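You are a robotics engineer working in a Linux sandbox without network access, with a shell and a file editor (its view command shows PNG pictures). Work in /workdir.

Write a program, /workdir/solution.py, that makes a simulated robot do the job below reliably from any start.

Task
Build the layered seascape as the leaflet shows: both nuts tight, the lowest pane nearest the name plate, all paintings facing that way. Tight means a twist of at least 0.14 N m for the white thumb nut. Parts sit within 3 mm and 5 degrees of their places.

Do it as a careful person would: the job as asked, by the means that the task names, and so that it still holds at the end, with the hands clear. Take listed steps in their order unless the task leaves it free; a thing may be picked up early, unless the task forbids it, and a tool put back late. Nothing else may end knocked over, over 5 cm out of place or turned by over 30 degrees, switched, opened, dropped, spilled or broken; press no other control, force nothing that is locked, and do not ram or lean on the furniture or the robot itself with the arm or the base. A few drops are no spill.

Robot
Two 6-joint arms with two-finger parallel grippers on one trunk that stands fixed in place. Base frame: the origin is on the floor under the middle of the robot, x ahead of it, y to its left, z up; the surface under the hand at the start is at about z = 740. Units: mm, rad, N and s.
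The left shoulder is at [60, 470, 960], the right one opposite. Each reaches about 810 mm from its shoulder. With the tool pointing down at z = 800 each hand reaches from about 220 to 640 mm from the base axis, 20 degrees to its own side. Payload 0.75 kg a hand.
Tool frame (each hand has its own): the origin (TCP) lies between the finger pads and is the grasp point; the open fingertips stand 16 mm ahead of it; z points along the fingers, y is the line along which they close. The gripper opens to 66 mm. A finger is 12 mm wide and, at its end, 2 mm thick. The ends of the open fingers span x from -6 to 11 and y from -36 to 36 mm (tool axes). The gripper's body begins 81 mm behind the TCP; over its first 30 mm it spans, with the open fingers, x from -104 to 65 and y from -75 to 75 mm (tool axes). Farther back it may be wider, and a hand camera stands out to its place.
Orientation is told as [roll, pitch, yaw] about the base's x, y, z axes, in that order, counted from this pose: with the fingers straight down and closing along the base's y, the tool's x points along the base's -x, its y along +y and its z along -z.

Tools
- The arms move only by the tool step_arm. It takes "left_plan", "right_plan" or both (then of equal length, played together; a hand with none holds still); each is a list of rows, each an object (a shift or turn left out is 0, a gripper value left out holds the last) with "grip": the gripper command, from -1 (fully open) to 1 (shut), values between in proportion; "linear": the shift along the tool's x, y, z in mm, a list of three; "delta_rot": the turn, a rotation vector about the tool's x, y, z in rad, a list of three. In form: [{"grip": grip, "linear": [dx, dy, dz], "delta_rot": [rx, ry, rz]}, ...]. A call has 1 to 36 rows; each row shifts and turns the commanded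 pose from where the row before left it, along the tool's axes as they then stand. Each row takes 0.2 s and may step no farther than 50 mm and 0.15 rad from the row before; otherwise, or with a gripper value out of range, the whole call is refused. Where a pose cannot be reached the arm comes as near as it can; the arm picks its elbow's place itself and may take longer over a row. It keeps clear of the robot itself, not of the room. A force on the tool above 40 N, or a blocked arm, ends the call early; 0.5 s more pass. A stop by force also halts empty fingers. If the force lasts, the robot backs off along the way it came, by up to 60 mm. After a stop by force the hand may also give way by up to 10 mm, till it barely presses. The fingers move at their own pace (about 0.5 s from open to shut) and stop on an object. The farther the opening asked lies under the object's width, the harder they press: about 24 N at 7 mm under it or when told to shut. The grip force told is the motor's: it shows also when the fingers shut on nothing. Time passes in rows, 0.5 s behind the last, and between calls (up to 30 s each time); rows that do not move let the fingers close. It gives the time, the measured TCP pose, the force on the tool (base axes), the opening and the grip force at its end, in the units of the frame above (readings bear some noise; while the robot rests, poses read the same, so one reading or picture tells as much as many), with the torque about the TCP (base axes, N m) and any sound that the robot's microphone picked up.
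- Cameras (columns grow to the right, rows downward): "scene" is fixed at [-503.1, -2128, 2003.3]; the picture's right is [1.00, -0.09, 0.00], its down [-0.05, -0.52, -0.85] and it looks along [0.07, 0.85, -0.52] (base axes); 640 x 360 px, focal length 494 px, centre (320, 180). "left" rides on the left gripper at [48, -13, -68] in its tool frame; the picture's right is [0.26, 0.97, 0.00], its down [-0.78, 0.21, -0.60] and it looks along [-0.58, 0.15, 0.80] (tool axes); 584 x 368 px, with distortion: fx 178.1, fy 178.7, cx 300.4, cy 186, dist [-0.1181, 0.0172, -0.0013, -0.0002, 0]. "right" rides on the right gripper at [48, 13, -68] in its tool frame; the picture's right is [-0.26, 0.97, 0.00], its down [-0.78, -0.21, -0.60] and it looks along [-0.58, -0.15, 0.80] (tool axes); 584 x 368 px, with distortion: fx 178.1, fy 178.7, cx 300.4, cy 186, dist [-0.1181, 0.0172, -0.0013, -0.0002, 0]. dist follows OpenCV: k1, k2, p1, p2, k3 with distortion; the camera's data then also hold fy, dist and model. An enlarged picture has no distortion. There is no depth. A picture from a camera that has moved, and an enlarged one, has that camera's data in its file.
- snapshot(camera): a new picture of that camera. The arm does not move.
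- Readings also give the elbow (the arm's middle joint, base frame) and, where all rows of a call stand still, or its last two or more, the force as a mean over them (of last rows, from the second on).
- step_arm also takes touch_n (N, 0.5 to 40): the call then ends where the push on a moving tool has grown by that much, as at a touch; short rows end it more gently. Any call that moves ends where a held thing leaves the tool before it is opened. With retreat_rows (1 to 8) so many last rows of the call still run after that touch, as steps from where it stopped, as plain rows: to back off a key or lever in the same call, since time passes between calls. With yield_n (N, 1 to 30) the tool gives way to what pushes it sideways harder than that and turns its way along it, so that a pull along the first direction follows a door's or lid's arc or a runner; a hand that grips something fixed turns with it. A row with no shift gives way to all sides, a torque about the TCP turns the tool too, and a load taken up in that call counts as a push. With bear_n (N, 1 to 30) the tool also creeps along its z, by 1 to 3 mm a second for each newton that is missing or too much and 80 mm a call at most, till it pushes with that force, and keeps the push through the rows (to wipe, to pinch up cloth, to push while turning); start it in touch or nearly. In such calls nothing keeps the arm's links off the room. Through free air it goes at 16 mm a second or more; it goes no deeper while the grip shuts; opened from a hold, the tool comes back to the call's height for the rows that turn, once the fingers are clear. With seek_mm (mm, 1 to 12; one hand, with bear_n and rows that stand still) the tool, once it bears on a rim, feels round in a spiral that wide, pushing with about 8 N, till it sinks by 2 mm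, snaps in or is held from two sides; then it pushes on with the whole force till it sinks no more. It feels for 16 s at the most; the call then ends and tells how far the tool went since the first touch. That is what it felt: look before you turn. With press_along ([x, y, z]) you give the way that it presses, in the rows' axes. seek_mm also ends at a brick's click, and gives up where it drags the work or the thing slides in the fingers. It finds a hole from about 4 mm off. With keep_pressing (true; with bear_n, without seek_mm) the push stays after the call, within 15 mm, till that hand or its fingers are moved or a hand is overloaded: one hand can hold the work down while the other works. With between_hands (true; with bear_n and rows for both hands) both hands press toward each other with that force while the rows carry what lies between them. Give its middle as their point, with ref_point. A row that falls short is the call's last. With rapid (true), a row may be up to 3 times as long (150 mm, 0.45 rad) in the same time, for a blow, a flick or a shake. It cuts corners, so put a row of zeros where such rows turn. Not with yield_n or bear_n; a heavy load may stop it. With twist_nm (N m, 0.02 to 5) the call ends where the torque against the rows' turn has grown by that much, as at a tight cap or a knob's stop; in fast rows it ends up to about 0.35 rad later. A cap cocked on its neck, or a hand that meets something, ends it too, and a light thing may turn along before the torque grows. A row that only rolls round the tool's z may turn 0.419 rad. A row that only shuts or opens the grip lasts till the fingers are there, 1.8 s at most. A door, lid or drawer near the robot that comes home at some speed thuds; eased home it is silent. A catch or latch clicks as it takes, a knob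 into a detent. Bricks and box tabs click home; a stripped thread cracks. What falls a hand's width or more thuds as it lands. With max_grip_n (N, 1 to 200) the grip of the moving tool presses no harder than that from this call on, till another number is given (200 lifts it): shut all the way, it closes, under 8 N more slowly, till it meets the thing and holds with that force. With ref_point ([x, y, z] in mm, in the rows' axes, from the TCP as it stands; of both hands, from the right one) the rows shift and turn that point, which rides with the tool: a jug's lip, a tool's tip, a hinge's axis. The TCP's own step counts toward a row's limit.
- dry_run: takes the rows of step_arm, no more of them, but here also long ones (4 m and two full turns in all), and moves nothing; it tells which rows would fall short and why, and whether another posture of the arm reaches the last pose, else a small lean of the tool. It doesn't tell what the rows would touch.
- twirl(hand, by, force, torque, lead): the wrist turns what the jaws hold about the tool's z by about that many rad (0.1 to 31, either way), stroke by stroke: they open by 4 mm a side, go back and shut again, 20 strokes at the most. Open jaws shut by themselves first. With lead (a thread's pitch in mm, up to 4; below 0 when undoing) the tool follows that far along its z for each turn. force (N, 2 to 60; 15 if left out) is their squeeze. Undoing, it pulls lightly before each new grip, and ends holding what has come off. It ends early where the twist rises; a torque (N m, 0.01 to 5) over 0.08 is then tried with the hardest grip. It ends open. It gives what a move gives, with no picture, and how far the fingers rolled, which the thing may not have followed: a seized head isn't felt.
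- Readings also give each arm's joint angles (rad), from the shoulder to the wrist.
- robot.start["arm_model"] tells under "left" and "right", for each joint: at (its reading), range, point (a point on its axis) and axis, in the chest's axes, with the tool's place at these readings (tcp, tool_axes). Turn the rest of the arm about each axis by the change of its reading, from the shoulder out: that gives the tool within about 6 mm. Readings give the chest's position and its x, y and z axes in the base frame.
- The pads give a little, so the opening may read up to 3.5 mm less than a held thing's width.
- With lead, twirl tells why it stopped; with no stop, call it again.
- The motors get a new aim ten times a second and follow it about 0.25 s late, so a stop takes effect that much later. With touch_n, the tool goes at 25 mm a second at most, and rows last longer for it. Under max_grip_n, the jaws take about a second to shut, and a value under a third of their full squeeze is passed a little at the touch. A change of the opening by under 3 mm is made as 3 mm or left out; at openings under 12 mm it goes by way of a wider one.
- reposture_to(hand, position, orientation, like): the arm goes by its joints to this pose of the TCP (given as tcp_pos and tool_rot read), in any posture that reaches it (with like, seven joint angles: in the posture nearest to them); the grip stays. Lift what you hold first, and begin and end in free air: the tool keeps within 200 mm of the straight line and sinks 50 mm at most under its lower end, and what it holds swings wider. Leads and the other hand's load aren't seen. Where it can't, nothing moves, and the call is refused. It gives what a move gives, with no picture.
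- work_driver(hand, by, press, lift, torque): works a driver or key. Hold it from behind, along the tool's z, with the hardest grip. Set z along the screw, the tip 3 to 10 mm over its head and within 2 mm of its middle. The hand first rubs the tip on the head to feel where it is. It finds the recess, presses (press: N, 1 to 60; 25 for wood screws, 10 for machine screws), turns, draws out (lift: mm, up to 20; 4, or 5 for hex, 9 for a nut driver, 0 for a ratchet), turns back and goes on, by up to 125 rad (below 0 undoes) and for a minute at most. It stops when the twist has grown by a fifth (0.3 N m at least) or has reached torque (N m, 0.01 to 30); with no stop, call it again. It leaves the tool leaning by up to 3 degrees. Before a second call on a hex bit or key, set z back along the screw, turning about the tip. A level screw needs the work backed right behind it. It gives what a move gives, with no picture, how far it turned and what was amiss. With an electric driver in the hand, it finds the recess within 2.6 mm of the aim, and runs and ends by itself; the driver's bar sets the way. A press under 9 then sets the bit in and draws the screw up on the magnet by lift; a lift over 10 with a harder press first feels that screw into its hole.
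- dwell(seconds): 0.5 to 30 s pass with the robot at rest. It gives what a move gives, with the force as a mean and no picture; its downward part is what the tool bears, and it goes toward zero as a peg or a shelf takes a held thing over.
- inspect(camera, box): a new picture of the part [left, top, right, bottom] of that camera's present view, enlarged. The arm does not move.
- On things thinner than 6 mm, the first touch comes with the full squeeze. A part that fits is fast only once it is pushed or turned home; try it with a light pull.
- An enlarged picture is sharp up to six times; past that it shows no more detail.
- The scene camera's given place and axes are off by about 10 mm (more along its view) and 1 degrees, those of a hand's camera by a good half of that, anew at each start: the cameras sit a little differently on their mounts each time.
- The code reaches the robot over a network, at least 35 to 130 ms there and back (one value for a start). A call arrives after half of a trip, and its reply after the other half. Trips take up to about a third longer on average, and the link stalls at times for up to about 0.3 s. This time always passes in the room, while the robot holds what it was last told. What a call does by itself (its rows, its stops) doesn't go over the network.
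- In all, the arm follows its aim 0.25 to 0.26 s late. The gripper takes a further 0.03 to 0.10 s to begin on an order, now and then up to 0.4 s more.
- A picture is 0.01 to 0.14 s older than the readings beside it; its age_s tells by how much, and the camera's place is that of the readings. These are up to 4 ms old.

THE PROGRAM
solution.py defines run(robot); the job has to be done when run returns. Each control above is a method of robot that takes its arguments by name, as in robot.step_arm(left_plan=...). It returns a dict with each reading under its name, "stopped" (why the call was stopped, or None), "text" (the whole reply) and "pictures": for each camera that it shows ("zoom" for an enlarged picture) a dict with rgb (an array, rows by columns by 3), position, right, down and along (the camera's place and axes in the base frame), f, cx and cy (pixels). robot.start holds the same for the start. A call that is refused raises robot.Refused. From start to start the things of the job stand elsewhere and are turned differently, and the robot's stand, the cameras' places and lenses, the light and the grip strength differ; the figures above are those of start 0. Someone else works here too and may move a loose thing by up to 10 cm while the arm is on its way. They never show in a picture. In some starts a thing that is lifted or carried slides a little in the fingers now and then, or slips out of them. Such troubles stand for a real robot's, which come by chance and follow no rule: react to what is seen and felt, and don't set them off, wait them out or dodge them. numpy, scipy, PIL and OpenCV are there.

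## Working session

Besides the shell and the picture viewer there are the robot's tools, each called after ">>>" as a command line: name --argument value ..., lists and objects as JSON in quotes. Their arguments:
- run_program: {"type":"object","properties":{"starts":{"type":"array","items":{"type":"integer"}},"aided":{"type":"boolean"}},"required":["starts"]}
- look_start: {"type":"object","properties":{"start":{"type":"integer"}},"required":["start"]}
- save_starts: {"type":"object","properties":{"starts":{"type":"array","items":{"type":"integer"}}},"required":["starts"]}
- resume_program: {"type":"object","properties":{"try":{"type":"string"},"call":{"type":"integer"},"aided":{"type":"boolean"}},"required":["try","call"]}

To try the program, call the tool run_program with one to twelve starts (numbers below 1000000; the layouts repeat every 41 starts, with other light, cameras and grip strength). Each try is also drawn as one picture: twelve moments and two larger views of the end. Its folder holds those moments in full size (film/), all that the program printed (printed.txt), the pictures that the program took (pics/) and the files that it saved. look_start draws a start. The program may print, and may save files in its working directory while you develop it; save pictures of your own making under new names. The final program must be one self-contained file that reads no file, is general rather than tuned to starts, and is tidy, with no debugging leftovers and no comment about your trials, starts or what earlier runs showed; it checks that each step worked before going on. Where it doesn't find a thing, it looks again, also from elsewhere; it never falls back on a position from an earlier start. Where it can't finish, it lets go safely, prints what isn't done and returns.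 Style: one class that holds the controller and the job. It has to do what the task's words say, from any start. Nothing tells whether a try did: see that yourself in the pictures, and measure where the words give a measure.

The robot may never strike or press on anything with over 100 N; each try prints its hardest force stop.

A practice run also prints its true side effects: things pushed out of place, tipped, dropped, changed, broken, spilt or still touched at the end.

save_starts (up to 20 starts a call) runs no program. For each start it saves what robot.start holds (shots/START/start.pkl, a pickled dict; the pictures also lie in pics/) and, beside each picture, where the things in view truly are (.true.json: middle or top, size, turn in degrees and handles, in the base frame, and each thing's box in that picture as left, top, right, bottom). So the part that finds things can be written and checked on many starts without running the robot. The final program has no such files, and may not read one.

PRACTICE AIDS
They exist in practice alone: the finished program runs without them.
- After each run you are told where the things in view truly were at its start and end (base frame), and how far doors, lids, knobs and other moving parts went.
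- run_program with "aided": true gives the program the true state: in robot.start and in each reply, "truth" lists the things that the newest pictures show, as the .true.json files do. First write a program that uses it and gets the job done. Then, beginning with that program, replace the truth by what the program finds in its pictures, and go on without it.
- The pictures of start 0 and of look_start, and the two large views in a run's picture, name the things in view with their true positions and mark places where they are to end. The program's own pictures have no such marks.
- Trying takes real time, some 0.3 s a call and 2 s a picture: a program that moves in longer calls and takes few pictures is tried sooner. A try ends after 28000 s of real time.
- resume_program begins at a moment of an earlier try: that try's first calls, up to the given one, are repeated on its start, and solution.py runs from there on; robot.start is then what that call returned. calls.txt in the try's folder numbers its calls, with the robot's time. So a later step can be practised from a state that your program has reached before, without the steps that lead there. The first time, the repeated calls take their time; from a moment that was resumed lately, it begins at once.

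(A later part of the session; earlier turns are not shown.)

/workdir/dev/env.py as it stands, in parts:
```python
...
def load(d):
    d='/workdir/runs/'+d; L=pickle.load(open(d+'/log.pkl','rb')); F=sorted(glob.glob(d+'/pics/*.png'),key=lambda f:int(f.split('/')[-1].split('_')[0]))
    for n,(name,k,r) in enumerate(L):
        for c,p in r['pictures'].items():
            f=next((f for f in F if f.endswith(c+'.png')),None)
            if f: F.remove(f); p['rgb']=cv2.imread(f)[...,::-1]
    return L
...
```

```bash
cd /workdir && cat src/g_skill.py dev/j1.py dev/hooks.py mk.sh
```

```text
    # ------------------------------------------------------------ handling

    def unrest(self, thing):
        """Covariance of a move that the thing may have made unseen."""
        if isinstance(thing.carrier, str):
            return spread_about(move(-PINCH) @ thing.pose, SLIP)
        if thing.carrier is None:
            return resting(thing.pose, 1.5, 0.015)
        return IN_HOLDER if thing.carrier is self.board else IN_SEAT

    def check(self, view, thing):
        return self.see(view, thing, self.unrest(thing))

    def holding(self, hand, thing):
        return thing.width - 4.2 < self.opening(hand) < thing.width + 3

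    def take_hold(self, thing, plan):
        """Shuts the fingers on the thing in the planned grasp; false if it isn't where it was."""
        hand, planned = plan.hand, self.frame(thing)
        over = move(HOVER * Z) @ planned @ plan.grasp
        self.make_room(hand, over)
        self.travel(hand, over, grip=grip_for(plan.opening))
        view = self.photograph(hand)
        self.see_fingers(view)
        if thing.carrier is not None:
            self.see(view, thing.carrier)
        if not self.check(view, thing):
            self.locate(thing)
            return False
        if norm((self.frame(thing) - planned)[:3, 3]) > 8:
            return False
        goal = self.frame(thing) @ plan.grasp
        self.glide(hand, [move(HOVER * Z) @ goal, move(21 * Z) @ goal], pace=0.5)
        self.glide(hand, [move(9 * Z) @ goal], pace=0.4)
        if self.lower(hand, goal):
            self.grip(hand, 0)
            if self.holding(hand, thing):
                return True
        self.let_go(hand, thing)
        self.locate(thing)
        return False

    def let_go(self, hand, thing):
        """Opens the fingers and lifts them off the thing."""
        self.arms[hand].held = None
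        self.grip(hand, thing.width + SPREAD)
        self.glide(hand, [within_reach(hand, move(HOVER * Z) @ self.tool(hand))], pace=0.6)

    def pick(self, thing, plan):
        """Takes the thing up; false if it isn't where it was."""
        hand = plan.hand
        if not self.take_hold(thing, plan):
            return False
        found = twist(inv(self.tool(hand)) @ self.frame(thing) @ plan.grasp) * [0, 1, 0, 1, 0, 1]
        self.put(thing, hand, untwist(found) @ inv(plan.grasp), 0)
        self.doubt(thing, 0.25 * self.unrest(thing))
        self.arms[hand].held = thing
        self.glide(hand, [move(HOVER * Z) @ self.tool(hand)], pace=0.4)
        return True

    def release(self, hand, thing, carrier, M):
        """Lets go of the thing, which is at M in this carrier's frame."""
        self.let_go(hand, thing)
        self.put(thing, carrier, M, 0)
        self.doubt(thing, self.unrest(thing))

    def recover(self, hand, thing):
        """Finds a thing that has slipped out of the fingers."""
        M = self.frame(thing)
        self.release(hand, thing, None, flat(*M[:2, 3], yaw_of(M)))
        self.locate(thing)

    def set_down(self, hand, M):
        """Stands the held thing on the felt."""
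        thing = self.arms[hand].held
        self.make_room(hand, M)
        self.travel(hand, move(22 * Z) @ M @ inv(thing.pose))
        self.check(self.photograph(hand), thing)
        self.glide(hand, [move(9 * Z) @ M @ inv(thing.pose)], pace=0.4)
        self.lower(hand, move(-0.5 * Z) @ M @ inv(thing.pose))
        self.release(hand, thing, None, M)
        if not self.check(self.photograph(hand), thing):
            self.locate(thing)

    def tool_for(self, thing, M):
        """The tool's pose that brings the held thing to M in the base's frame."""
        return self.frame(self.base) @ M @ inv(thing.pose)

    def watch(self, hand):
        """Looks at the held thing and at the base under it; false if the base isn't there."""
        view = self.photograph(hand)
        self.check(view, self.arms[hand].held)
        return self.check(view, self.base)

    def astray(self, thing, M):
        """How far the thing's corners are from where they would be at M in the base's frame."""
        corners = thing.shape.corners
        return carry(inv(self.frame(self.base) @ M) @ self.frame(thing), corners) - corners

    def approach(self, hand, M):
        """Brings the held thing to M, just over the base, with the base in sight."""
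        thing = self.arms[hand].held
        for _ in range(3):
            over = self.tool_for(thing, move(16 * Z) @ M)
            self.make_room(hand, over)
            self.travel(hand, over)
            if self.watch(hand):
                break
            self.locate(self.base)
        self.glide(hand, [self.tool_for(thing, move(7 * Z) @ M)], pace=0.4)
        self.watch(hand)
        self.glide(hand, [self.tool_for(thing, M)], pace=0.4)

    def insert(self, hand, seat):
        """Takes the held thing into its seat. Where it stands on something instead, tries a little aside."""
        thing = self.arms[hand].held
        ways = ways_in(thing)
        tools = self.tool_for(thing, seat @ ways[:, 0])
        way = ways[np.argmin(np.minimum(self.effort(hand, tools), 50) + stretch(hand, tools) / 100 + 2 * tools[:, 2, 2])]
        for number, radius in enumerate((0, 0, 1.2, 1.2, 1.2, 1.2, 2.4, 2.4, 2.4, 2.4, 2.4)):
            aside = seat @ spin(Z, 2.4 * number) @ move(radius * X) @ spin(Z, -2.4 * number)
            self.approach(hand, aside @ way[0])
            for step in way[1:]:
                if not self.lower(hand, self.tool_for(thing, aside @ step)):
                    break
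            if self.entered(hand, seat):
                return True
            here = self.tool(hand)
            rise = (self.tool_for(thing, move(8 * Z) @ seat @ way[0]) - here)[2, 3]
            self.glide(hand, [move(rise * Z) @ here], pace=0.4, free=False)
        return False

    def entered(self, hand, seat):
        """Looks whether the held thing is well down in its seat; a nut must stay there through its first turn."""
        thing = self.arms[hand].held

        def down():
            self.watch(hand)
            astray = self.astray(thing, seat)
            if thing.name != "nut":
                return astray[:, 2].max() < thing.short
            return astray[:, 2].mean() < thing.short and norm(astray[:, :2].mean(0)) < 3
        if not down():
            return False
        if thing.name == "nut":
            self.roll(hand, STROKE)
            if not down():
                self.roll(hand, -STROKE)
                return False
        return True

    def straddle(self, hand, nut):
        """Centres the open fingers round a nut on its stud, wound back for a stroke."""
        def goal(height=0):
            M = self.frame(self.base) @ move(nut.pose[:3, 3] + (20 + height) * Z)
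            return M @ self.wound_back(hand, M @ DOWN) @ DOWN @ move(-2.5 * X)
        for _ in range(4):
            view = self.photograph(hand)
            self.see_fingers(view)
            if not self.check(view, self.base):
                self.let_go(hand, nut)
                self.locate(self.base)
                self.make_room(hand, goal())
                self.travel(hand, goal(HOVER), grip=grip_for(nut.width + SPREAD))
                continue
            if norm((self.tool(hand) - goal())[:3, 3]) < 2.4:
                return
            self.glide(hand, [move((goal(14) - self.tool(hand))[2, 3] * Z) @ self.tool(hand), goal(14)], pace=0.5)
            self.glide(hand, [goal(6)], pace=0.4)
            self.lower(hand, goal())

    def screw(self, hand, seat):
        """Runs the started nut down its stud, stroke by stroke, and tightens it."""
        nut, self.arms[hand].held = self.arms[hand].held, None
        self.put(nut, self.base, seat, 0)
        free, misses = FREE_RUN - 2 * STROKE, 0
        for _ in range(12):
            self.roll(hand, -STROKE, nut.width + 11)
            self.straddle(hand, nut)
            quick = min(free, 2 * STROKE)
            self.roll(hand, quick - STROKE, 0)
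            free -= quick
            misses = 0 if self.holding(hand, nut) else misses + 1
            if misses == 2:
                raise LookupError("the nut has left its stud")
            if self.tighten(hand, nut, quick - STROKE):
                return
        raise RuntimeError("a nut doesn't get tight")

    def tighten(self, hand, nut, roll):
        """Turns the nut on by small steps; true once it resists with well over the twist asked or the pads slip."""
        twists = [0] * 5
        while roll < STROKE - 0.01 and self.holding(hand, nut):
            roll += 0.08 if twists[-1] > 0.8 * NUT_TWIST else 0.2
            self.roll(hand, roll)
            twists.append(self.twist_felt(hand))
            if min(twists[-2:]) > 1.7 * NUT_TWIST or min(twists[-5:]) > 0.8 * NUT_TWIST < max(twists[-5:]) - 0.08:
                return True
        return False

    def seated(self, view, thing, seat):
        """Looks whether the thing sits in its seat."""
        if not (self.check(view, self.base) and self.see(view, thing, ASKEW)):
            self.locate(thing)
        astray = self.astray(thing, seat)
        return norm(astray.mean(0)) < 2.2 and abs(astray).max() < 4

    def drag(self, goal):
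        """Slides the base to this place and then turns it there, holding it by the light bar."""
        base = self.base
        for _ in range(8):
            shift = (goal - base.pose)[:3, 3] * [1, 1, 0]
            turn = np.clip(wrap(yaw_of(goal) - yaw_of(base.pose)), -2.4, 2.4)
            plan = self.plan(base, None, upright_only(base), (base, self.bar))
            sliding = norm(shift) > 14 or abs(turn) > 0.25 and plan.cost == np.inf
            if sliding:
                plan = self.plan(base, move([shift]) @ base.pose, 0, (base, self.bar))
            if plan.cost == np.inf or not sliding and abs(turn) <= 0.25:
                return
            hand = plan.hand
            if not sliding and abs(self.roll_at(hand, base.pose @ plan.grasp) - turn / 2) > pi / 2:
                plan.grasp = spin(Z, pi) @ plan.grasp
            if not self.take_hold(base, plan):
                continue
            start, tool = base.pose, self.tool(hand)
            if sliding:
                self.glide(hand, [move(shift * share - 3 * Z) @ tool for share in (0.1, 1)], pace=0.3, free=False)
            else:
                self.roll(hand, self.roll_at(hand, tool) - turn, pace=0.25)
            M = self.tool(hand) @ inv(tool) @ start
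            base.pose = flat(*M[:2, 3], yaw_of(M))
            self.let_go(hand, base)
            view = self.photograph(hand)
            if not self.match(base, [view], [start, *line(start, base.pose, 9)], 3, 0.04):
                self.locate(base)
                view = self.photograph(hand)
            if not self.seated(view, self.bar, BAR_SEATS[int(self.bar.pose[0, 0] < 0)]):
                self.mount(self.bar, BAR_SEATS)

    def make_way(self, thing):
        """Slides a pane outward in its holder, if that lets a hand get at the thing much better."""
        best = Record(cost=min(self.plan(thing).cost, 60) - 3, pane=None)
        for pane, (x, y) in zip(self.panes, HOLDERS):
            rest = pane.pose
            if pane.carrier is self.board and norm((self.frame(pane) - self.frame(thing))[:2, 3]) < 130:
                others = KDTree(self.obstacles(pane, self.board))
                for shift in (45, 70) if best.cost > 2 else ():
                    goal = pane.pose = flat(x, y + shift * np.sign(y), -pi / 2, 0)
                    cost = self.plan(thing).cost + shift / 30
                    if cost < best.cost and others.query(carry(self.frame(pane), pane.shape.cloud))[0].min() > 2:
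                        best = Record(cost=cost, pane=pane, goal=goal)
                    pane.pose = rest
        if best.pane is None:
            return False
        pane, goal = best.pane, best.goal
        plan = self.plan(pane, self.frame(self.board) @ goal[None])
        if plan.cost < np.inf and self.take_hold(pane, plan):
            shift = (self.frame(self.board) @ goal - self.frame(pane))[:3, 3]
            self.glide(plan.hand, [move(shift + Z) @ self.tool(plan.hand)], pace=0.2, free=False)
            self.release(plan.hand, pane, self.board, goal)
            if not self.check(self.photograph(plan.hand), pane):
                self.locate(pane)
        return plan.cost < np.inf

    # ------------------------------------------------------------ the job

    def stage(self, thing, goals, extra=0, avoid=np.empty((0, 3))):
        """Moves the thing about the felt till one grasp takes it to one of the goals; gives that plan."""
        for _ in range(8):
            in_the_way = (norm((avoid - self.frame(thing)[:3, 3])[:, :2], axis=1) < 26).any()
            plan = Record(cost=np.inf) if in_the_way else self.plan(thing, goals, extra)
            if thing.carrier is not None or plan.cost < 7:
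                break
            if self.make_way(thing):
                continue
            poses, room = self.free_places(thing, avoid)
            far = 30 + norm((poses - goals[0])[:, :2, 3], axis=1) / 20
            later = np.minimum(self.onward(thing, poses, goals, extra), far) + (30 / room) ** 2
            relay = self.plan(thing, poses, later[:, None])
            if plan.cost <= relay.cost + 3:
                break
            try:
                if self.pick(thing, relay):
                    self.set_down(relay.hand, poses[relay.goal])
            except LookupError:
                self.recover(relay.hand, thing)
        if plan.cost == np.inf:
            raise RuntimeError(f"no hand can take the {thing.name} to its place")
        return plan

    def mount(self, thing, seats):
        """Puts a part into one of these seats; takes it anew if it slips from the fingers or sits badly."""
        is_nut = thing.name == "nut"
        for _ in range(6):
            plan = self.stage(thing, self.frame(self.base) @ seats, upright_only(thing) if is_nut else 0)
            hand, seat = plan.hand, seats[plan.goal]
            try:
                if not self.pick(thing, plan):
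                    continue
                if is_nut:
                    seat = seat @ self.wound_back(hand, self.tool_for(thing, seat))
                if not self.insert(hand, seat):
                    break
                if is_nut:
                    self.screw(hand, seat)
            except LookupError:
                self.recover(hand, thing)
                continue
            self.release(hand, thing, self.base, seat)
            if self.seated(self.photograph(hand), thing, seat):
                return
            if is_nut:
                break
        raise RuntimeError(f"the {thing.name} doesn't go into its place")

    def share_out(self, pair, seats):
        """Pairs two like parts with the two sides of the base, so that each has an easy way."""
        def cost(thing, side):
            here, goals = self.frame(thing), seats(side)
            return min(self.onward(thing, here[None], goals)[0], 10) + norm((goals[0] - here)[:2, 3]) / 50
        sides = min(((1, -1), (-1, 1)), key=lambda sides: sum(map(cost, pair, sides)))
        return list(zip(pair, sides))

    def find_all(self):
        for _ in range(3):
            views = self.survey()
            if self.find_base(views) and self.find_board(views):
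                break
        else:
            raise RuntimeError("the base and its board can't be found")
        for thing in [self.bar, *self.rails, *self.nuts]:
            self.search(thing, views)
        self.find_name_plate()

    def fit_rails(self):
        for rail, side in self.share_out(self.rails, lambda side: self.base.pose @ rail_seat(side)[None]):
            self.mount(rail, rail_seat(side)[None])
            self.base.shape, rail.pose = joined(self.base.shape, rail.shape, rail_seat(side)), None
            self.base.least_share = rail.least_share

    def bring_base_near(self):
        """Clears the nuts out of the base's way, each to its side, and slides the base to where the hands reach it."""
        way, poses = self.way_home(), []
        for start, goal in itertools.pairwise(way):
            moved = move((goal - start)[:3, 3]) @ start
            poses += [start, *line(start, moved), *line(moved, goal)]
        swept = carry(np.array(poses), cloud(box(-92, 92, -92, 92, 0, 0), 15)).reshape(-1, 3)
        for nut, side in self.share_out(self.nuts, lambda side: way[-1] @ nut_seats(side)):
            self.stage(nut, way[-1] @ nut_seats(side), upright_only(nut), swept)
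        for goal in way[1:]:
            self.drag(goal)

    def fit_nuts(self):
        for nut, side in self.share_out(self.nuts, lambda side: self.base.pose @ nut_seats(side)):
            self.mount(nut, nut_seats(side))
STEPS=[('found',lambda B:B.find_all()),('bar',lambda B:B.mount(B.bar,BAR_SEATS)),('rails',lambda B:B.fit_rails()),('near',lambda B:B.bring_base_near()),('nuts',lambda B:B.fit_nuts())]+[
  (n,lambda B,k=k:B.mount(B.panes[k],pane_seat(k)[None])) for k,n in enumerate(PANES)]
def run(robot):
    import json,os
    r=Rec(robot); cfg=json.load(open('/workdir/cfg.json')); names=[n for n,_ in STEPS]; first=0
    try:
        if cfg.get('from'):
            r.start={**r.start,'pictures':pickle.load(open('/workdir/shots/0/start.pkl','rb'))['pictures']}
        B=traced(r)
        if cfg.get('from'):
            restore(B,f"/workdir/runs/{cfg['try']}/ck_{cfg['from']}.pkl"); first=names.index(cfg['from'])+1
        r.limit=r.start['t']+STEPLIMIT
        for n,f in STEPS[first:names.index(cfg.get('to','sunset'))+1]: f(B); B.mark(n)
        for h in SIDE: B.withdraw(h)
    except (Exception,KeyboardInterrupt): traceback.print_exc(limit=-2); r.say(traceback.format_exc())
    finally: r.save()


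def traced(r):
    class T(SeascapeBuilder):
        def see(s, view, thing, motion=None):
            s.fits=[]; c0=inv(s.camera(view))@s.frame(thing); out=super().see(view,thing,motion); c1=inv(s.camera(view))@s.frame(thing)
            r.say('  see',thing.name,out,' '.join(f'{f.share:.2f}/{f.size:.0f}/{f.surprise:.1f}' if f else '-' for f in s.fits),'moved',pp(inv(c0)@c1),'pose',pp(thing.pose))
            if SHOW and out is not None: s.draw(view,thing)
            return out
        def draw(s,view,thing):
            if not hasattr(view,'ov'): view.ov=cv2.resize(view.image.clip(0,255).astype(np.uint8),None,fx=2,fy=2,interpolation=cv2.INTER_CUBIC); view.n=getattr(view,'n',r.n)
            e=visible_edges(view,thing.shape,inv(s.camera(view))@s.frame(thing),s.lens(view),s.blockers(view,thing))
            if e is not None:
                for a in (e.pixels+.5)*2-.5: cv2.circle(view.ov,tuple(int(round(v*4)) for v in a),3,(255,0,255),-1,cv2.LINE_AA,2)
            cv2.imwrite(f'ov{view.n:03d}.jpg',view.ov[...,::-1])
        def photograph(s,*a,**k):
            v=super().photograph(*a,**k); v.n=r.n; s.tell(); return v
        def tell(s):
            old=s.__dict__.setdefault('told',set())
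            for t in r.log[-1][2].get('truth') or []:
                key=f"{t['name']} {t['centre']} yaw {t.get('yaw')} z {t.get('foot_top_z')} "+' '.join(f'{k}={v}' for k,v in t.items() if k not in('name','centre','yaw','foot_top_z','size','box','handles','boxes'))
                if key not in old: old.add(key); r.say('    TRUE',key[:200])
        def sight(s,*a,**k):
            f=super().sight(*a,**k); s.__dict__.setdefault('fits',[]).append(f); return f
        def glide(s,hand,poses,**k):
            out=super().glide(hand,poses,**k); r.say('  glide',hand,out,'miss',(s.tool(hand)-poses[-1])[:3,3],degrees(twist(s.tool(hand)@inv(poses[-1]))[:3]),'F',s.reply[hand+'_wrist_force'],'op',s.opening(hand),s.rel(hand)); return out
        def rel(s,hand):
            t=s.arms[hand].held
            return '' if t is None or not s.known(s.base) else 'in base '+pp(inv(s.frame(s.base))@s.frame(t))
        def travel(s,hand,goal,grip=None):
            out=super().travel(hand,goal,grip); r.say(' travel',hand,out,goal[:3,3],'miss',(s.tool(hand)-goal)[:3,3]); return out
        def grip(s,hand,opening):
            super().grip(hand,opening); r.say('  grip',hand,opening,'->',s.opening(hand),s.reply[hand+'_grasp_force'])
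        def roll(s,hand,goal,opening=None,**k):
            out=super().roll(hand,goal,opening,**k); r.say('  roll',hand,round(goal,2),opening,'at',round(float(-SIDE[hand]*s.arms[hand].q[5]),2),'twist',round(float(s.twist_felt(hand)),3),'op',s.opening(hand),s.reply[hand+'_grasp_force'],'F',s.reply[hand+'_wrist_force'],'tool',carry(inv(s.frame(s.base)),s.tool(hand)[:3,3])); return out
        def plan(s,thing,*a,**k):
            p=super().plan(thing,*a,**k); r.say('PLAN',thing.name,p.cost<1e9 and (p.hand,int(p.goal),round(float(p.cost),1),p.opening,pp(p.grasp@DOWN))); return p
        def survey(s):
            s.surveys=getattr(s,'surveys',0)+1
            if s.surveys>MAXSURVEY: raise KeyboardInterrupt('dev survey limit')
            return super().survey()
        def mark(s,name):
            r.limit=s.reply['t']+STEPLIMIT
            d={k:v for k,v in s.__dict__.items() if k not in('robot','fits')}
            d['reply']={k:v for k,v in s.reply.items() if k!='pictures'}
            pickle.dump({k:v for k,v in _plain(d).items()},open(f'ck_{name}.pkl','wb')); r.say('MARK',name,'t',s.reply['t'])
    for name in ('pick','insert','release','locate','examine','match','find_name_plate','fetch','mount','drag','screw','seated','set_down','home','stage','take_hold','entered','tighten','recover','search','make_way'):
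        if hasattr(SeascapeBuilder,name):
            def wrap_(name=name,f=getattr(SeascapeBuilder,name)):
                def g(s,*a,**k):
                    r.say(name.upper(),*[getattr(x,'name',x) for x in a if isinstance(x,str) or hasattr(x,'name')]); out=f(s,*a,**k)
                    r.say(name.upper(),'->',pp(out) if isinstance(out,np.ndarray) and out.shape==(4,4) else out if isinstance(out,(bool,np.bool_,type(None))) else '..'); return out
                return g
            setattr(T,name,wrap_())
    return T(r)
SHOW=True; MAXSURVEY=1; STEPLIMIT=420
FEATS={'whiteness':whiteness,'brownness':brownness}
def _plain(d):
    import copy
    d=copy.deepcopy(d)
    for t in d['things']:
        if hasattr(t,'feature'): t.feature=t.feature.__name__
    return d
def restore(B,path):
    d=pickle.load(open(path,'rb')); fresh=[dict(vars(t)) for t in B.things]; reply=B.reply
    B.__dict__.update(d); B.reply=reply
    for t,f in zip(B.things,fresh): t.__dict__.update({k:v for k,v in f.items() if k not in('pose','carrier')})
#!/bin/sh
cd /workdir; cat src/[a-y]_*.py dev/rec.py dev/hooks.py dev/$1.py > solution.py; python3 -c "import solution" && wc -l solution.py
```

```bash
cd /workdir && ls runs | tail -30; ls runs/022_start46; cat dev/rec.py; cat dev/off.py | head -90; grep -il "someone\|moved by" runs/*/printed.txt runs/*/calls.txt 2>/dev/null | head
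```

```text
020_start42
020_start44
020_start45
020_start47
020_start49
020_start50
020_start52
020_start54
021_start42
021_start44
021_start45
021_start49
021_start50
021_start54
021_start55
021_start59
021_start65
021_start78
022_start42
022_start43
022_start44
022_start45
022_start46
022_start49
022_start51
022_start59
022_start60
022_start65
022_start78
022_start79
calls.txt
ck_bar.pkl
ck_found.pkl
ck_near.pkl
ck_nuts.pkl
ck_rails.pkl
ck_sand.pkl
ck_surf.pkl
ck_wave.pkl
film
film.png
log.pkl
log.txt
ov006.jpg
ov008.jpg
ov010.jpg
ov012.jpg
ov014.jpg
ov016.jpg
ov018.jpg
ov021.jpg
ov023.jpg
ov025.jpg
ov027.jpg
ov029.jpg
ov031.jpg
ov033.jpg
ov036.jpg
ov038.jpg
ov040.jpg
ov042.jpg
ov044.jpg
ov047.jpg
ov050.jpg
ov058.jpg
ov060.jpg
ov065.jpg
ov068.jpg
ov070.jpg
ov076.jpg
ov079.jpg
ov081.jpg
ov091.jpg
ov093.jpg
ov100.jpg
ov102.jpg
ov108.jpg
ov111.jpg
ov114.jpg
ov121.jpg
ov123.jpg
ov128.jpg
ov131.jpg
ov133.jpg
ov139.jpg
ov142.jpg
ov145.jpg
ov153.jpg
ov156.jpg
ov163.jpg
ov168.jpg
ov171.jpg
ov179.jpg
ov181.jpg
ov189.jpg
ov191.jpg
ov199.jpg
ov201.jpg
ov205.jpg
ov207.jpg
ov209.jpg
ov213.jpg
ov216.jpg
ov219.jpg
ov222.jpg
ov225.jpg
ov228.jpg
ov232.jpg
ov251.jpg
ov254.jpg
ov262.jpg
ov264.jpg
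ov268.jpg
ov270.jpg
ov272.jpg
ov276.jpg
ov279.jpg
ov283.jpg
ov286.jpg
ov290.jpg
ov293.jpg
ov296.jpg
ov300.jpg
ov303.jpg
ov307.jpg
ov326.jpg
ov328.jpg
ov335.jpg
ov337.jpg
ov343.jpg
ov346.jpg
ov349.jpg
ov356.jpg
ov358.jpg
ov364.jpg
ov367.jpg
ov369.jpg
ov375.jpg
ov378.jpg
ov381.jpg
ov388.jpg
ov390.jpg
ov396.jpg
ov399.jpg
ov402.jpg
ov409.jpg
ov411.jpg
ov414.jpg
ov417.jpg
ov419.jpg
ov422.jpg
ov425.jpg
ov427.jpg
ov430.jpg
ov433.jpg
ov435.jpg
ov440.jpg
ov443.jpg
ov445.jpg
ov451.jpg
ov454.jpg
ov456.jpg
ov462.jpg
ov465.jpg
pics
printed.txt
solution.py


import pickle, time, traceback
np.set_printoptions(suppress=True,linewidth=190,precision=2)
def pp(M):
    t=twist(M); return f"({t[3]:.1f},{t[4]:.1f},{t[5]:.1f}|{degrees(t[0]):.1f},{degrees(t[1]):.1f},{degrees(t[2]):.1f})"
class Rec:
    def __init__(s,r):
        s.r=r; s.start=r.start; s.Refused=r.Refused; s.log=[('start',{},s.slim(r.start))]; s.n=0; s.limit=1e9; s.f=open('log.txt','w')
    def slim(s,r): return {**r,'pictures':{c:{k:v for k,v in p.items() if k!='rgb'} for c,p in (r.get('pictures') or {}).items()}}
    def __getattr__(s,name):
        def f(**k):
            r=getattr(s.r,name)(**k); s.n+=1; s.log.append((name,k,s.slim(r)))
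            if r.get('t',0)>s.limit: raise KeyboardInterrupt('dev time limit')
            if r.get('stopped'): s.say('STOPPED',name,r['stopped'])
            for l in r['text'].split('\n'):
                if l and not l.startswith(('t:','left_','right_','chest','left joints','right joints')) and name not in('snapshot','inspect'): s.say('  TEXT',l[:200])
            return r
        return f
    def say(s,*a): print(s.n,*a,file=s.f,flush=True)
    def save(s): pickle.dump(s.log,open('log.pkl','wb'))
# offline dry run of the job's logic: perfect arms and eyes
exec(open('/workdir/dev/env.py').read())
class Off(SeascapeBuilder):
    out=''; t=95; between=None; turned=0; worst=(99,''); audit=False
    def lag(s,hand,q,way): return 0*q
    def sync(s,hand): s.arms[hand].synced=True
    def photograph(s,hand,points=None): s.t+=.3; return Record(hand=hand)
    def see(s,view,thing,motion=None): return True
    def see_fingers(s,view): pass
    def locate(s,thing): raise RuntimeError('locate '+thing.name)
    def take_hold(s,thing,plan):
        s.between=thing; s.turned=0; s.out+=f" {thing.name[:4]}:{plan.hand[0]}{plan.cost:.0f}/{degrees(np.arccos(min(1,-(s.frame(thing)@plan.grasp)[2,2]))):.0f}"; return super().take_hold(thing,plan)
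    def set_down(s,hand,M): s.out+=f">({M[0,3]:.0f},{M[1,3]:.0f})"; super().set_down(hand,M)
    def drag(s,goal): s.out+=f" home({goal[0,3]:.0f},{goal[1,3]:.0f})"; super().drag(goal)
    def travel(s,hand,goal,grip=None):
        s.audit=True; out=super().travel(hand,goal,grip); s.audit=False; return out
    def make_way(s,t):
        o=super().make_way(t); s.out+=' WAY'*bool(o); return o
    def match(s,*a): return True
    def fake(s,**a):
        r=dict(s.reply); r['stopped']=None
        for h in SIDE:
            if h+'_plan' not in a: continue
            M=reading_pose(r,h); P=[]
            for row in a[h+'_plan']:
                M=M@pose(row.get('delta_rot',(0,0,0)),row.get('linear',(0,0,0))); s.t+=.2; P.append(M)
                if 'grip' in row:
                    o=33*(1-row['grip']); r[h+'_opening']=max(o,s.between.width-1) if s.between is not None else o
                if not row.get('linear'): s.turned+=max(row.get('delta_rot',[0]*3)[2],0)
                q=backward(h,M)
                if stretch(h,M)>604 or (q<JOINT_LOW-.1).any() or (q>JOINT_HIGH+.1).any(): s.out+=f' !reach{stretch(h,M):.0f}{q.round(1)}' if '!reach' not in s.out[-60:] else ''
            if s.audit:
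                held=s.arms[h].held; g=s.clearance(np.array(P),r[h+'_opening'],s.around(h),None if held is None else carry(held.pose,held.shape.corners)).min()
                if g<0: s.out+=f' !gap{g:.0f}'
            r[h+'_tcp_pos']=M[:3,3]; r[h+'_tool_rot']=Rotation.from_matrix((M@DOWN)[:3,:3]).as_euler('xyz'); r[h+'_moment']=np.array([0,0,.25*(s.turned>40)]); s.t+=.6
        return r
def world(s):
    d=pickle.load(open(f'/workdir/shots/{s}/start.pkl','rb')); rob=Record(start=d,Refused=ZeroDivisionError); B=Off(rob); rob.step_arm=B.fake; T={}
    for c in ('scene','left','right'):
        for t in json.load(open(f'/workdir/shots/{s}/pics/000_{c}.true.json'))['things']: T[(t['name'],tuple(t['centre']))]=t
    T=list(T.values()); get=lambda n:[t for t in T if t['name']==n]
    P=lambda t,dy=90:flat(*t['centre'][:2],radians(t['yaw']+dy),t['foot_top_z'][0])
    M=P(get('sand pane')[0])@move([200,275,0]); B.put(B.board,None,M,0); B.put(B.leaflet,B.board,LEAFLET_ON_BOARD,0)
    for p,(x,y) in zip(B.panes,HOLDERS): B.put(p,B.board,flat(x,y,-pi/2,0),0)
    B.put(B.base,None,P(get('seascape base')[0]),0); B.put(B.bar,None,P(get('light bar')[0]),0)
    for r,t in zip(B.rails,get('notched rail')): B.put(r,None,P(t,-90),0)
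    for r,t in zip(B.nuts,get('white thumb nut')): B.put(r,None,P({**t,'yaw':0}),0)
    if B.nuts[1].pose is None: B.put(B.nuts[1],None,flat(*{10:(648,-262),19:(598,-303),27:(596,-297)}[s],0),0)
    if s==38: B.nuts[[n.pose[1,3]>300 for n in B.nuts].index(True)].pose=flat(386,379,pi,750.3)@spin(X,pi/2)@move(-9*Z)
    return B
def job(B):
    B.mount(B.bar,BAR_SEATS); B.fit_rails(); B.bring_base_near(); B.fit_nuts()
    for k,p in enumerate(B.panes): B.mount(p,pane_seat(k)[None])
if __name__=='__main__':
  for s in map(int,sys.argv[1:]):
    t0=time.time(); B=world(s)
    for h in SIDE: B.withdraw(h)
    try: job(B)
    except RuntimeError as e: B.out+=' FAIL '+str(e)
    print(s,B.out,f'sim {B.t:.0f} cpu {time.time()-t0:.0f}',flush=True)
```

```bash
cd /workdir && df -h . | tail -1; python3 - <<'E'
import pickle,glob,numpy as np
# look for loose things that jumped before ever being touched
for d in sorted(glob.glob('runs/02[0-2]_*')):
    try: L=pickle.load(open(d+'/log.pkl','rb'))
    except Exception as e: print(d,'no log'); continue
    seen={}; out=[]
    for n,(c,k,r) in enumerate(L):
        for t in r.get('truth') or []:
            nm=t['name']; p=np.array(t['centre'],float)
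            if nm in('seascape base','light bar'):
                if nm in seen and np.linalg.norm(p-seen[nm])>15: out.append((n,nm,seen[nm].round().tolist(),p.round().tolist()))
                seen[nm]=p
    print(d,len(L),[o for o in out if o[1]=='seascape base' or abs(o[3][2]-o[2][2])<3][:4])
E
```

```text
/dev/vda        252G  4.4G   77G   6% /
runs/020_start42 57 []
runs/020_start44 88 [(49, 'light bar', [298.0, -63.0, 758.0], [315.0, -111.0, 758.0])]
runs/020_start45 141 [(118, 'seascape base', [531.0, 25.0, 778.0], [469.0, 18.0, 778.0])]
runs/020_start47 56 []
runs/020_start49 237 [(153, 'seascape base', [485.0, -20.0, 778.0], [402.0, 5.0, 778.0]), (185, 'seascape base', [413.0, 16.0, 778.0], [413.0, -11.0, 778.0]), (185, 'light bar', [412.0, 15.0, 771.0], [413.0, -11.0, 771.0]), (186, 'seascape base', [413.0, -11.0, 778.0], [420.0, -26.0, 778.0])]
runs/020_start50 236 [(146, 'seascape base', [487.0, 139.0, 778.0], [391.0, 97.0, 778.0]), (146, 'light bar', [487.0, 139.0, 771.0], [390.0, 96.0, 773.0]), (186, 'seascape base', [399.0, 99.0, 778.0], [396.0, 116.0, 778.0]), (186, 'light bar', [399.0, 99.0, 771.0], [396.0, 115.0, 771.0])]
runs/020_start52 390 [(117, 'seascape base', [480.0, -17.0, 778.0], [397.0, 7.0, 778.0])]
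runs/020_start54 156 [(111, 'light bar', [504.0, 29.0, 782.0], [493.0, 40.0, 782.0]), (123, 'light bar', [475.0, 64.0, 782.0], [501.0, 33.0, 780.0]), (130, 'light bar', [478.0, 62.0, 782.0], [463.0, 73.0, 782.0]), (133, 'light bar', [465.0, 76.0, 782.0], [490.0, 48.0, 780.0])]
runs/021_start42 225 [(120, 'seascape base', [535.0, 24.0, 778.0], [454.0, 11.0, 778.0]), (120, 'light bar', [535.0, 23.0, 771.0], [453.0, 10.0, 772.0]), (130, 'seascape base', [454.0, 10.0, 778.0], [434.0, 10.0, 778.0]), (130, 'light bar', [453.0, 10.0, 771.0], [433.0, 10.0, 773.0])]
runs/021_start44 186 [(134, 'seascape base', [475.0, 32.0, 778.0], [393.0, 18.0, 778.0]), (182, 'seascape base', [409.0, 26.0, 778.0], [418.0, 47.0, 778.0]), (182, 'light bar', [408.0, 26.0, 771.0], [418.0, 46.0, 771.0])]
runs/021_start45 282 [(144, 'seascape base', [532.0, 26.0, 778.0], [432.0, 16.0, 778.0]), (144, 'light bar', [532.0, 25.0, 771.0], [431.0, 16.0, 772.0])]
runs/021_start49 286 [(158, 'seascape base', [485.0, -20.0, 778.0], [404.0, 4.0, 778.0]), (158, 'light bar', [485.0, -20.0, 771.0], [404.0, 4.0, 772.0])]
runs/021_start50 291 [(154, 'seascape base', [487.0, 138.0, 778.0], [392.0, 94.0, 778.0]), (154, 'light bar', [487.0, 139.0, 771.0], [392.0, 93.0, 771.0])]
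runs/021_start54 48 []
runs/021_start55 208 [(149, 'seascape base', [523.0, 25.0, 778.0], [439.0, 15.0, 778.0]), (149, 'light bar', [522.0, 26.0, 771.0], [439.0, 14.0, 773.0]), (204, 'seascape base', [435.0, 12.0, 778.0], [443.0, -10.0, 778.0]), (204, 'light bar', [434.0, 12.0, 771.0], [443.0, -10.0, 771.0])]
runs/021_start59 150 [(145, 'seascape base', [508.0, -46.0, 778.0], [401.0, -3.0, 778.0])]
runs/021_start65 175 []
runs/021_start78 144 [(139, 'seascape base', [474.0, 34.0, 778.0], [454.0, 2.0, 778.0])]
runs/022_start42 554 [(120, 'seascape base', [535.0, 23.0, 778.0], [437.0, 11.0, 778.0])]
runs/022_start43 200 []
runs/022_start44 167 [(134, 'seascape base', [475.0, 32.0, 778.0], [408.0, 34.0, 778.0]), (134, 'light bar', [475.0, 32.0, 771.0], [408.0, 34.0, 773.0])]
runs/022_start45 428 [(118, 'seascape base', [531.0, 26.0, 778.0], [434.0, 18.0, 778.0]), (118, 'light bar', [532.0, 26.0, 771.0], [433.0, 18.0, 772.0])]
runs/022_start46 480 [(176, 'seascape base', [536.0, 13.0, 778.0], [438.0, 15.0, 778.0]), (176, 'light bar', [537.0, 13.0, 771.0], [437.0, 15.0, 773.0]), (455, 'seascape base', [427.0, 33.0, 778.0], [419.0, 46.0, 778.0]), (463, 'seascape base', [419.0, 47.0, 778.0], [407.0, 58.0, 778.0])]
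runs/022_start49 269 [(49, 'light bar', [336.0, -68.0, 758.0], [370.0, 1.0, 758.0]), (218, 'seascape base', [484.0, -18.0, 778.0], [402.0, 6.0, 778.0]), (218, 'light bar', [485.0, -18.0, 771.0], [401.0, 7.0, 772.0])]
runs/022_start51 512 [(146, 'seascape base', [530.0, 19.0, 778.0], [447.0, 9.0, 778.0]), (146, 'light bar', [530.0, 19.0, 771.0], [446.0, 8.0, 773.0])]
runs/022_start59 507 [(133, 'seascape base', [508.0, -47.0, 778.0], [467.0, -78.0, 778.0]), (203, 'seascape base', [469.0, -80.0, 778.0], [385.0, -22.0, 778.0]), (203, 'light bar', [469.0, -80.0, 771.0], [385.0, -21.0, 772.0]), (244, 'seascape base', [383.0, -19.0, 778.0], [361.0, -53.0, 778.0])]
runs/022_start60 45 []
runs/022_start65 627 [(160, 'seascape base', [433.0, 40.0, 778.0], [445.0, 60.0, 778.0]), (160, 'light bar', [434.0, 40.0, 771.0], [446.0, 61.0, 771.0]), (220, 'seascape base', [452.0, 64.0, 778.0], [443.0, 27.0, 778.0]), (220, 'light bar', [452.0, 64.0, 771.0], [442.0, 26.0, 772.0])]
runs/022_start78 685 [(229, 'seascape base', [475.0, 34.0, 778.0], [457.0, 71.0, 778.0]), (309, 'seascape base', [462.0, 71.0, 778.0], [437.0, 14.0, 778.0]), (309, 'light bar', [462.0, 71.0, 771.0], [437.0, 13.0, 771.0])]
runs/022_start79 134 []
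```

View /workdir/runs/020_start52/film.png

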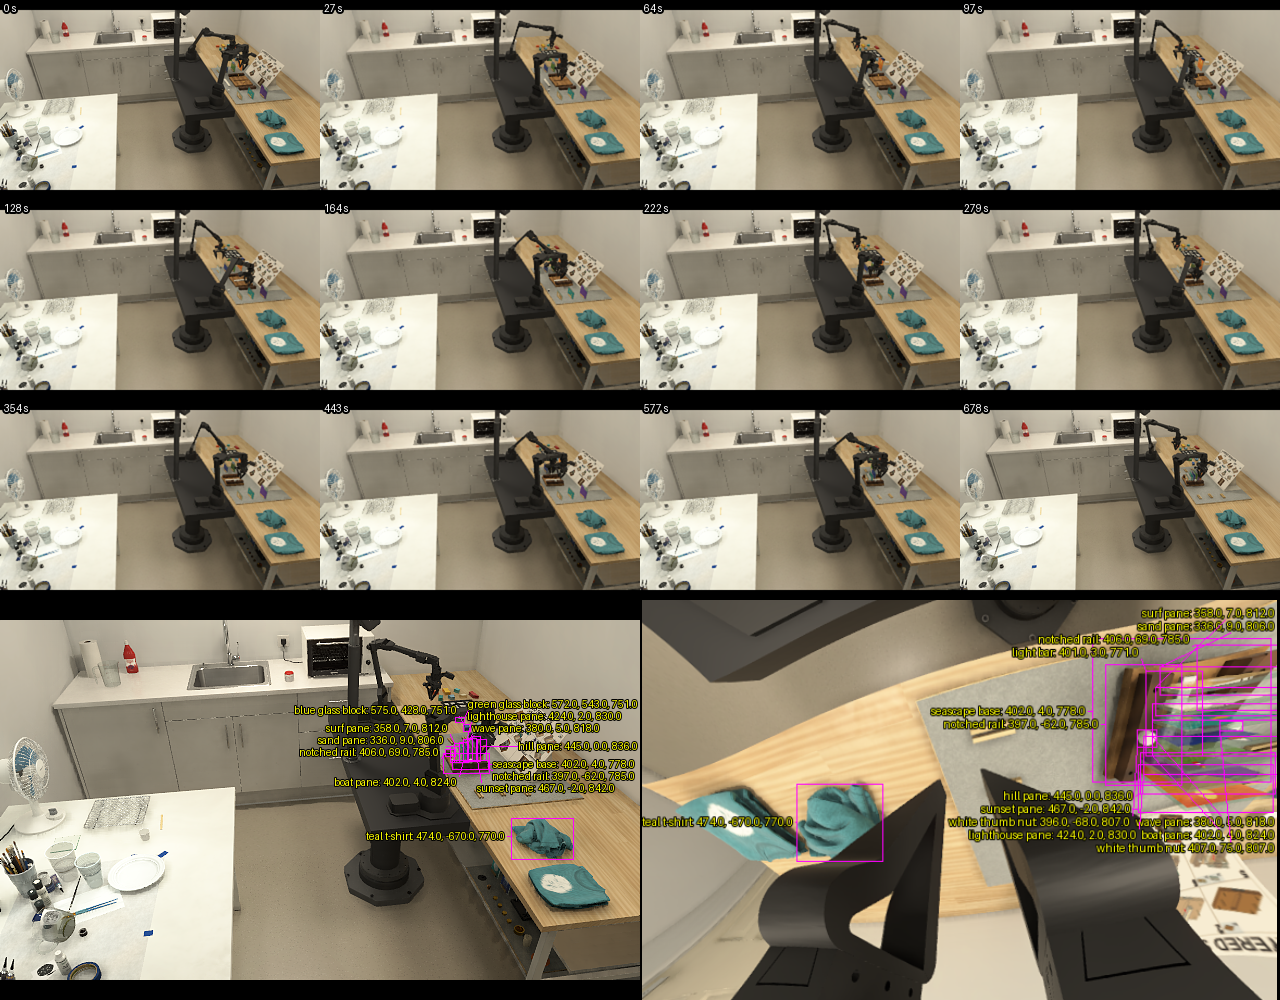

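```bash
cd /workdir && cat dev/lg.sh; for r in 59 65 78; do echo == $r; grep -E "MARK|TRUE seascape|^[0-9]+ (DRAG|SCREW|INSERT|MOUNT|SET_DOWN)( [a-z]|$)" runs/022_start$r/log.txt | awk '/TRUE/{x=$5+0;y=$6+0; gsub(/[\[,]/,"",$5); gsub(/,/,"",$6); if((($5-px)^2+($6-py)^2)>36){print $1,"base",$5,$6,$9; px=$5;py=$6}; next}{print}' | cut -c1-60 | tr '\n' ';' | cut -c1-1500; echo; done
```

```text
#!/bin/sh
# lg.sh RUN FROM TO [pattern to drop]
awk -v a=$2 -v b=$3 '$1>=a && $1<=b' /workdir/runs/$1/log.txt | grep -v "${4:-TRUE}" | grep -v "  TEXT stopped" | sed -E 's/(miss \[[^]]*\]) \[[^]]*\]/\1/; s/ +/ /g; s/; the commanded.*//' | cut -c1-170
== 59
6 base 508.0 -47.0 -177.0;8 base 551.0 -24.0 -91.0;10 base 723.0 -28.0 -91.0;47 MARK found t 86.6;47 MOUNT light bar;55 INSERT right;69 base 507.0 -47.0 -177.0;69 MARK bar t 122.0;69 MOUNT rail;77 SET_DOWN left;93 INSERT right;106 MOUNT rail;113 INSERT right;126 MARK rails t 212.6;126 DRAG;136 base 467.0 -78.0 -178.0;156 base 473.0 -80.0 -111.0;196 DRAG;206 base 385.0 -22.0 -106.0;226 MARK near t 373.8;226 MOUNT nut;233 INSERT right;243 SCREW right;245 base 361.0 -53.0 -109.0;315 base 355.0 -49.0 -118.0;315 MOUNT nut;322 INSERT left;342 SCREW left;384 base 356.0 -43.0 -118.0;384 MARK nuts t 640.3;384 MOUNT sand pane;395 INSERT right;

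== 65
6 base 433.0 40.0 90.0;8 base 605.0 30.0 -90.0;12 base 777.0 30.0 -90.0;46 MARK found t 82.5;46 MOUNT light bar;53 INSERT left;67 MARK bar t 118.4;67 MOUNT rail;75 SET_DOWN right;89 INSERT right;102 MOUNT rail;110 INSERT left;123 MARK rails t 206.8;130 SET_DOWN left;144 SET_DOWN right;152 DRAG;163 base 445.0 60.0 89.0;183 base 450.0 65.0 -26.0;213 DRAG;223 base 441.0 26.0 -79.0;283 base 431.0 16.0 -78.0;283 MARK near t 475.1;283 MOUNT nut;290 INSERT left;319 SCREW left;373 MOUNT nut;381 INSERT right;391 SCREW right;443 MARK nuts t 726.3;443 MOUNT sand pane;450 INSERT right;463 MARK sand t 751.3;463 MOUNT surf pane;470 INSERT left;484 MARK surf t 782.0;484 MOUNT wave pane;492 INSERT right;513 INSERT left;526 MARK wave t 840.6;526 MOUNT boat pane;533 INSERT left;546 MARK boat t 866.5;546 MOUNT lighthouse pane;553 INSERT left;573 INSERT left;586 MARK lighthouse t 915.7;586 MOUNT hill pane;593 INSERT right;607 MARK hill t 945.1;607 MOUNT sunset pane;614 INSERT left;

== 78
6 base 474.0 34.0 -11.0;8 base 604.0 31.0 -90.0;12 base 776.0 30.0 -90.0;46 MARK found t 85.1;46 MOUNT light bar;53 INSERT right;68 MARK bar t 121.1;68 MOUNT rail;76 INSERT right;87 base 475.0 34.0 -11.0;90 MOUNT rail;98 INSERT left;111 MARK rails t 191.5;131 SET_DOWN left;145 SET_DOWN left;159 SET_DOWN left;173 SET_DOWN left;187 SET_DOWN left;201 SET_DOWN left;215 SET_DOWN left;222 DRAG;232 base 457.0 71.0 -11.0;302 DRAG;312 base 437.0 14.0 -73.0;323 base 429.0 5.0 -74.0;384 MARK near t 585.3;384 MOUNT nut;391 SET_DOWN left;406 INSERT left;416 SCREW left;432 base 428.0 11.0 -77.0;458 MOUNT nut;466 INSERT right;485 SCREW right;536 MARK nuts t 846.5;536 MOUNT sand pane;543 INSERT right;556 MARK sand t 871.0;556 MOUNT surf pane;563 INSERT left;
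```

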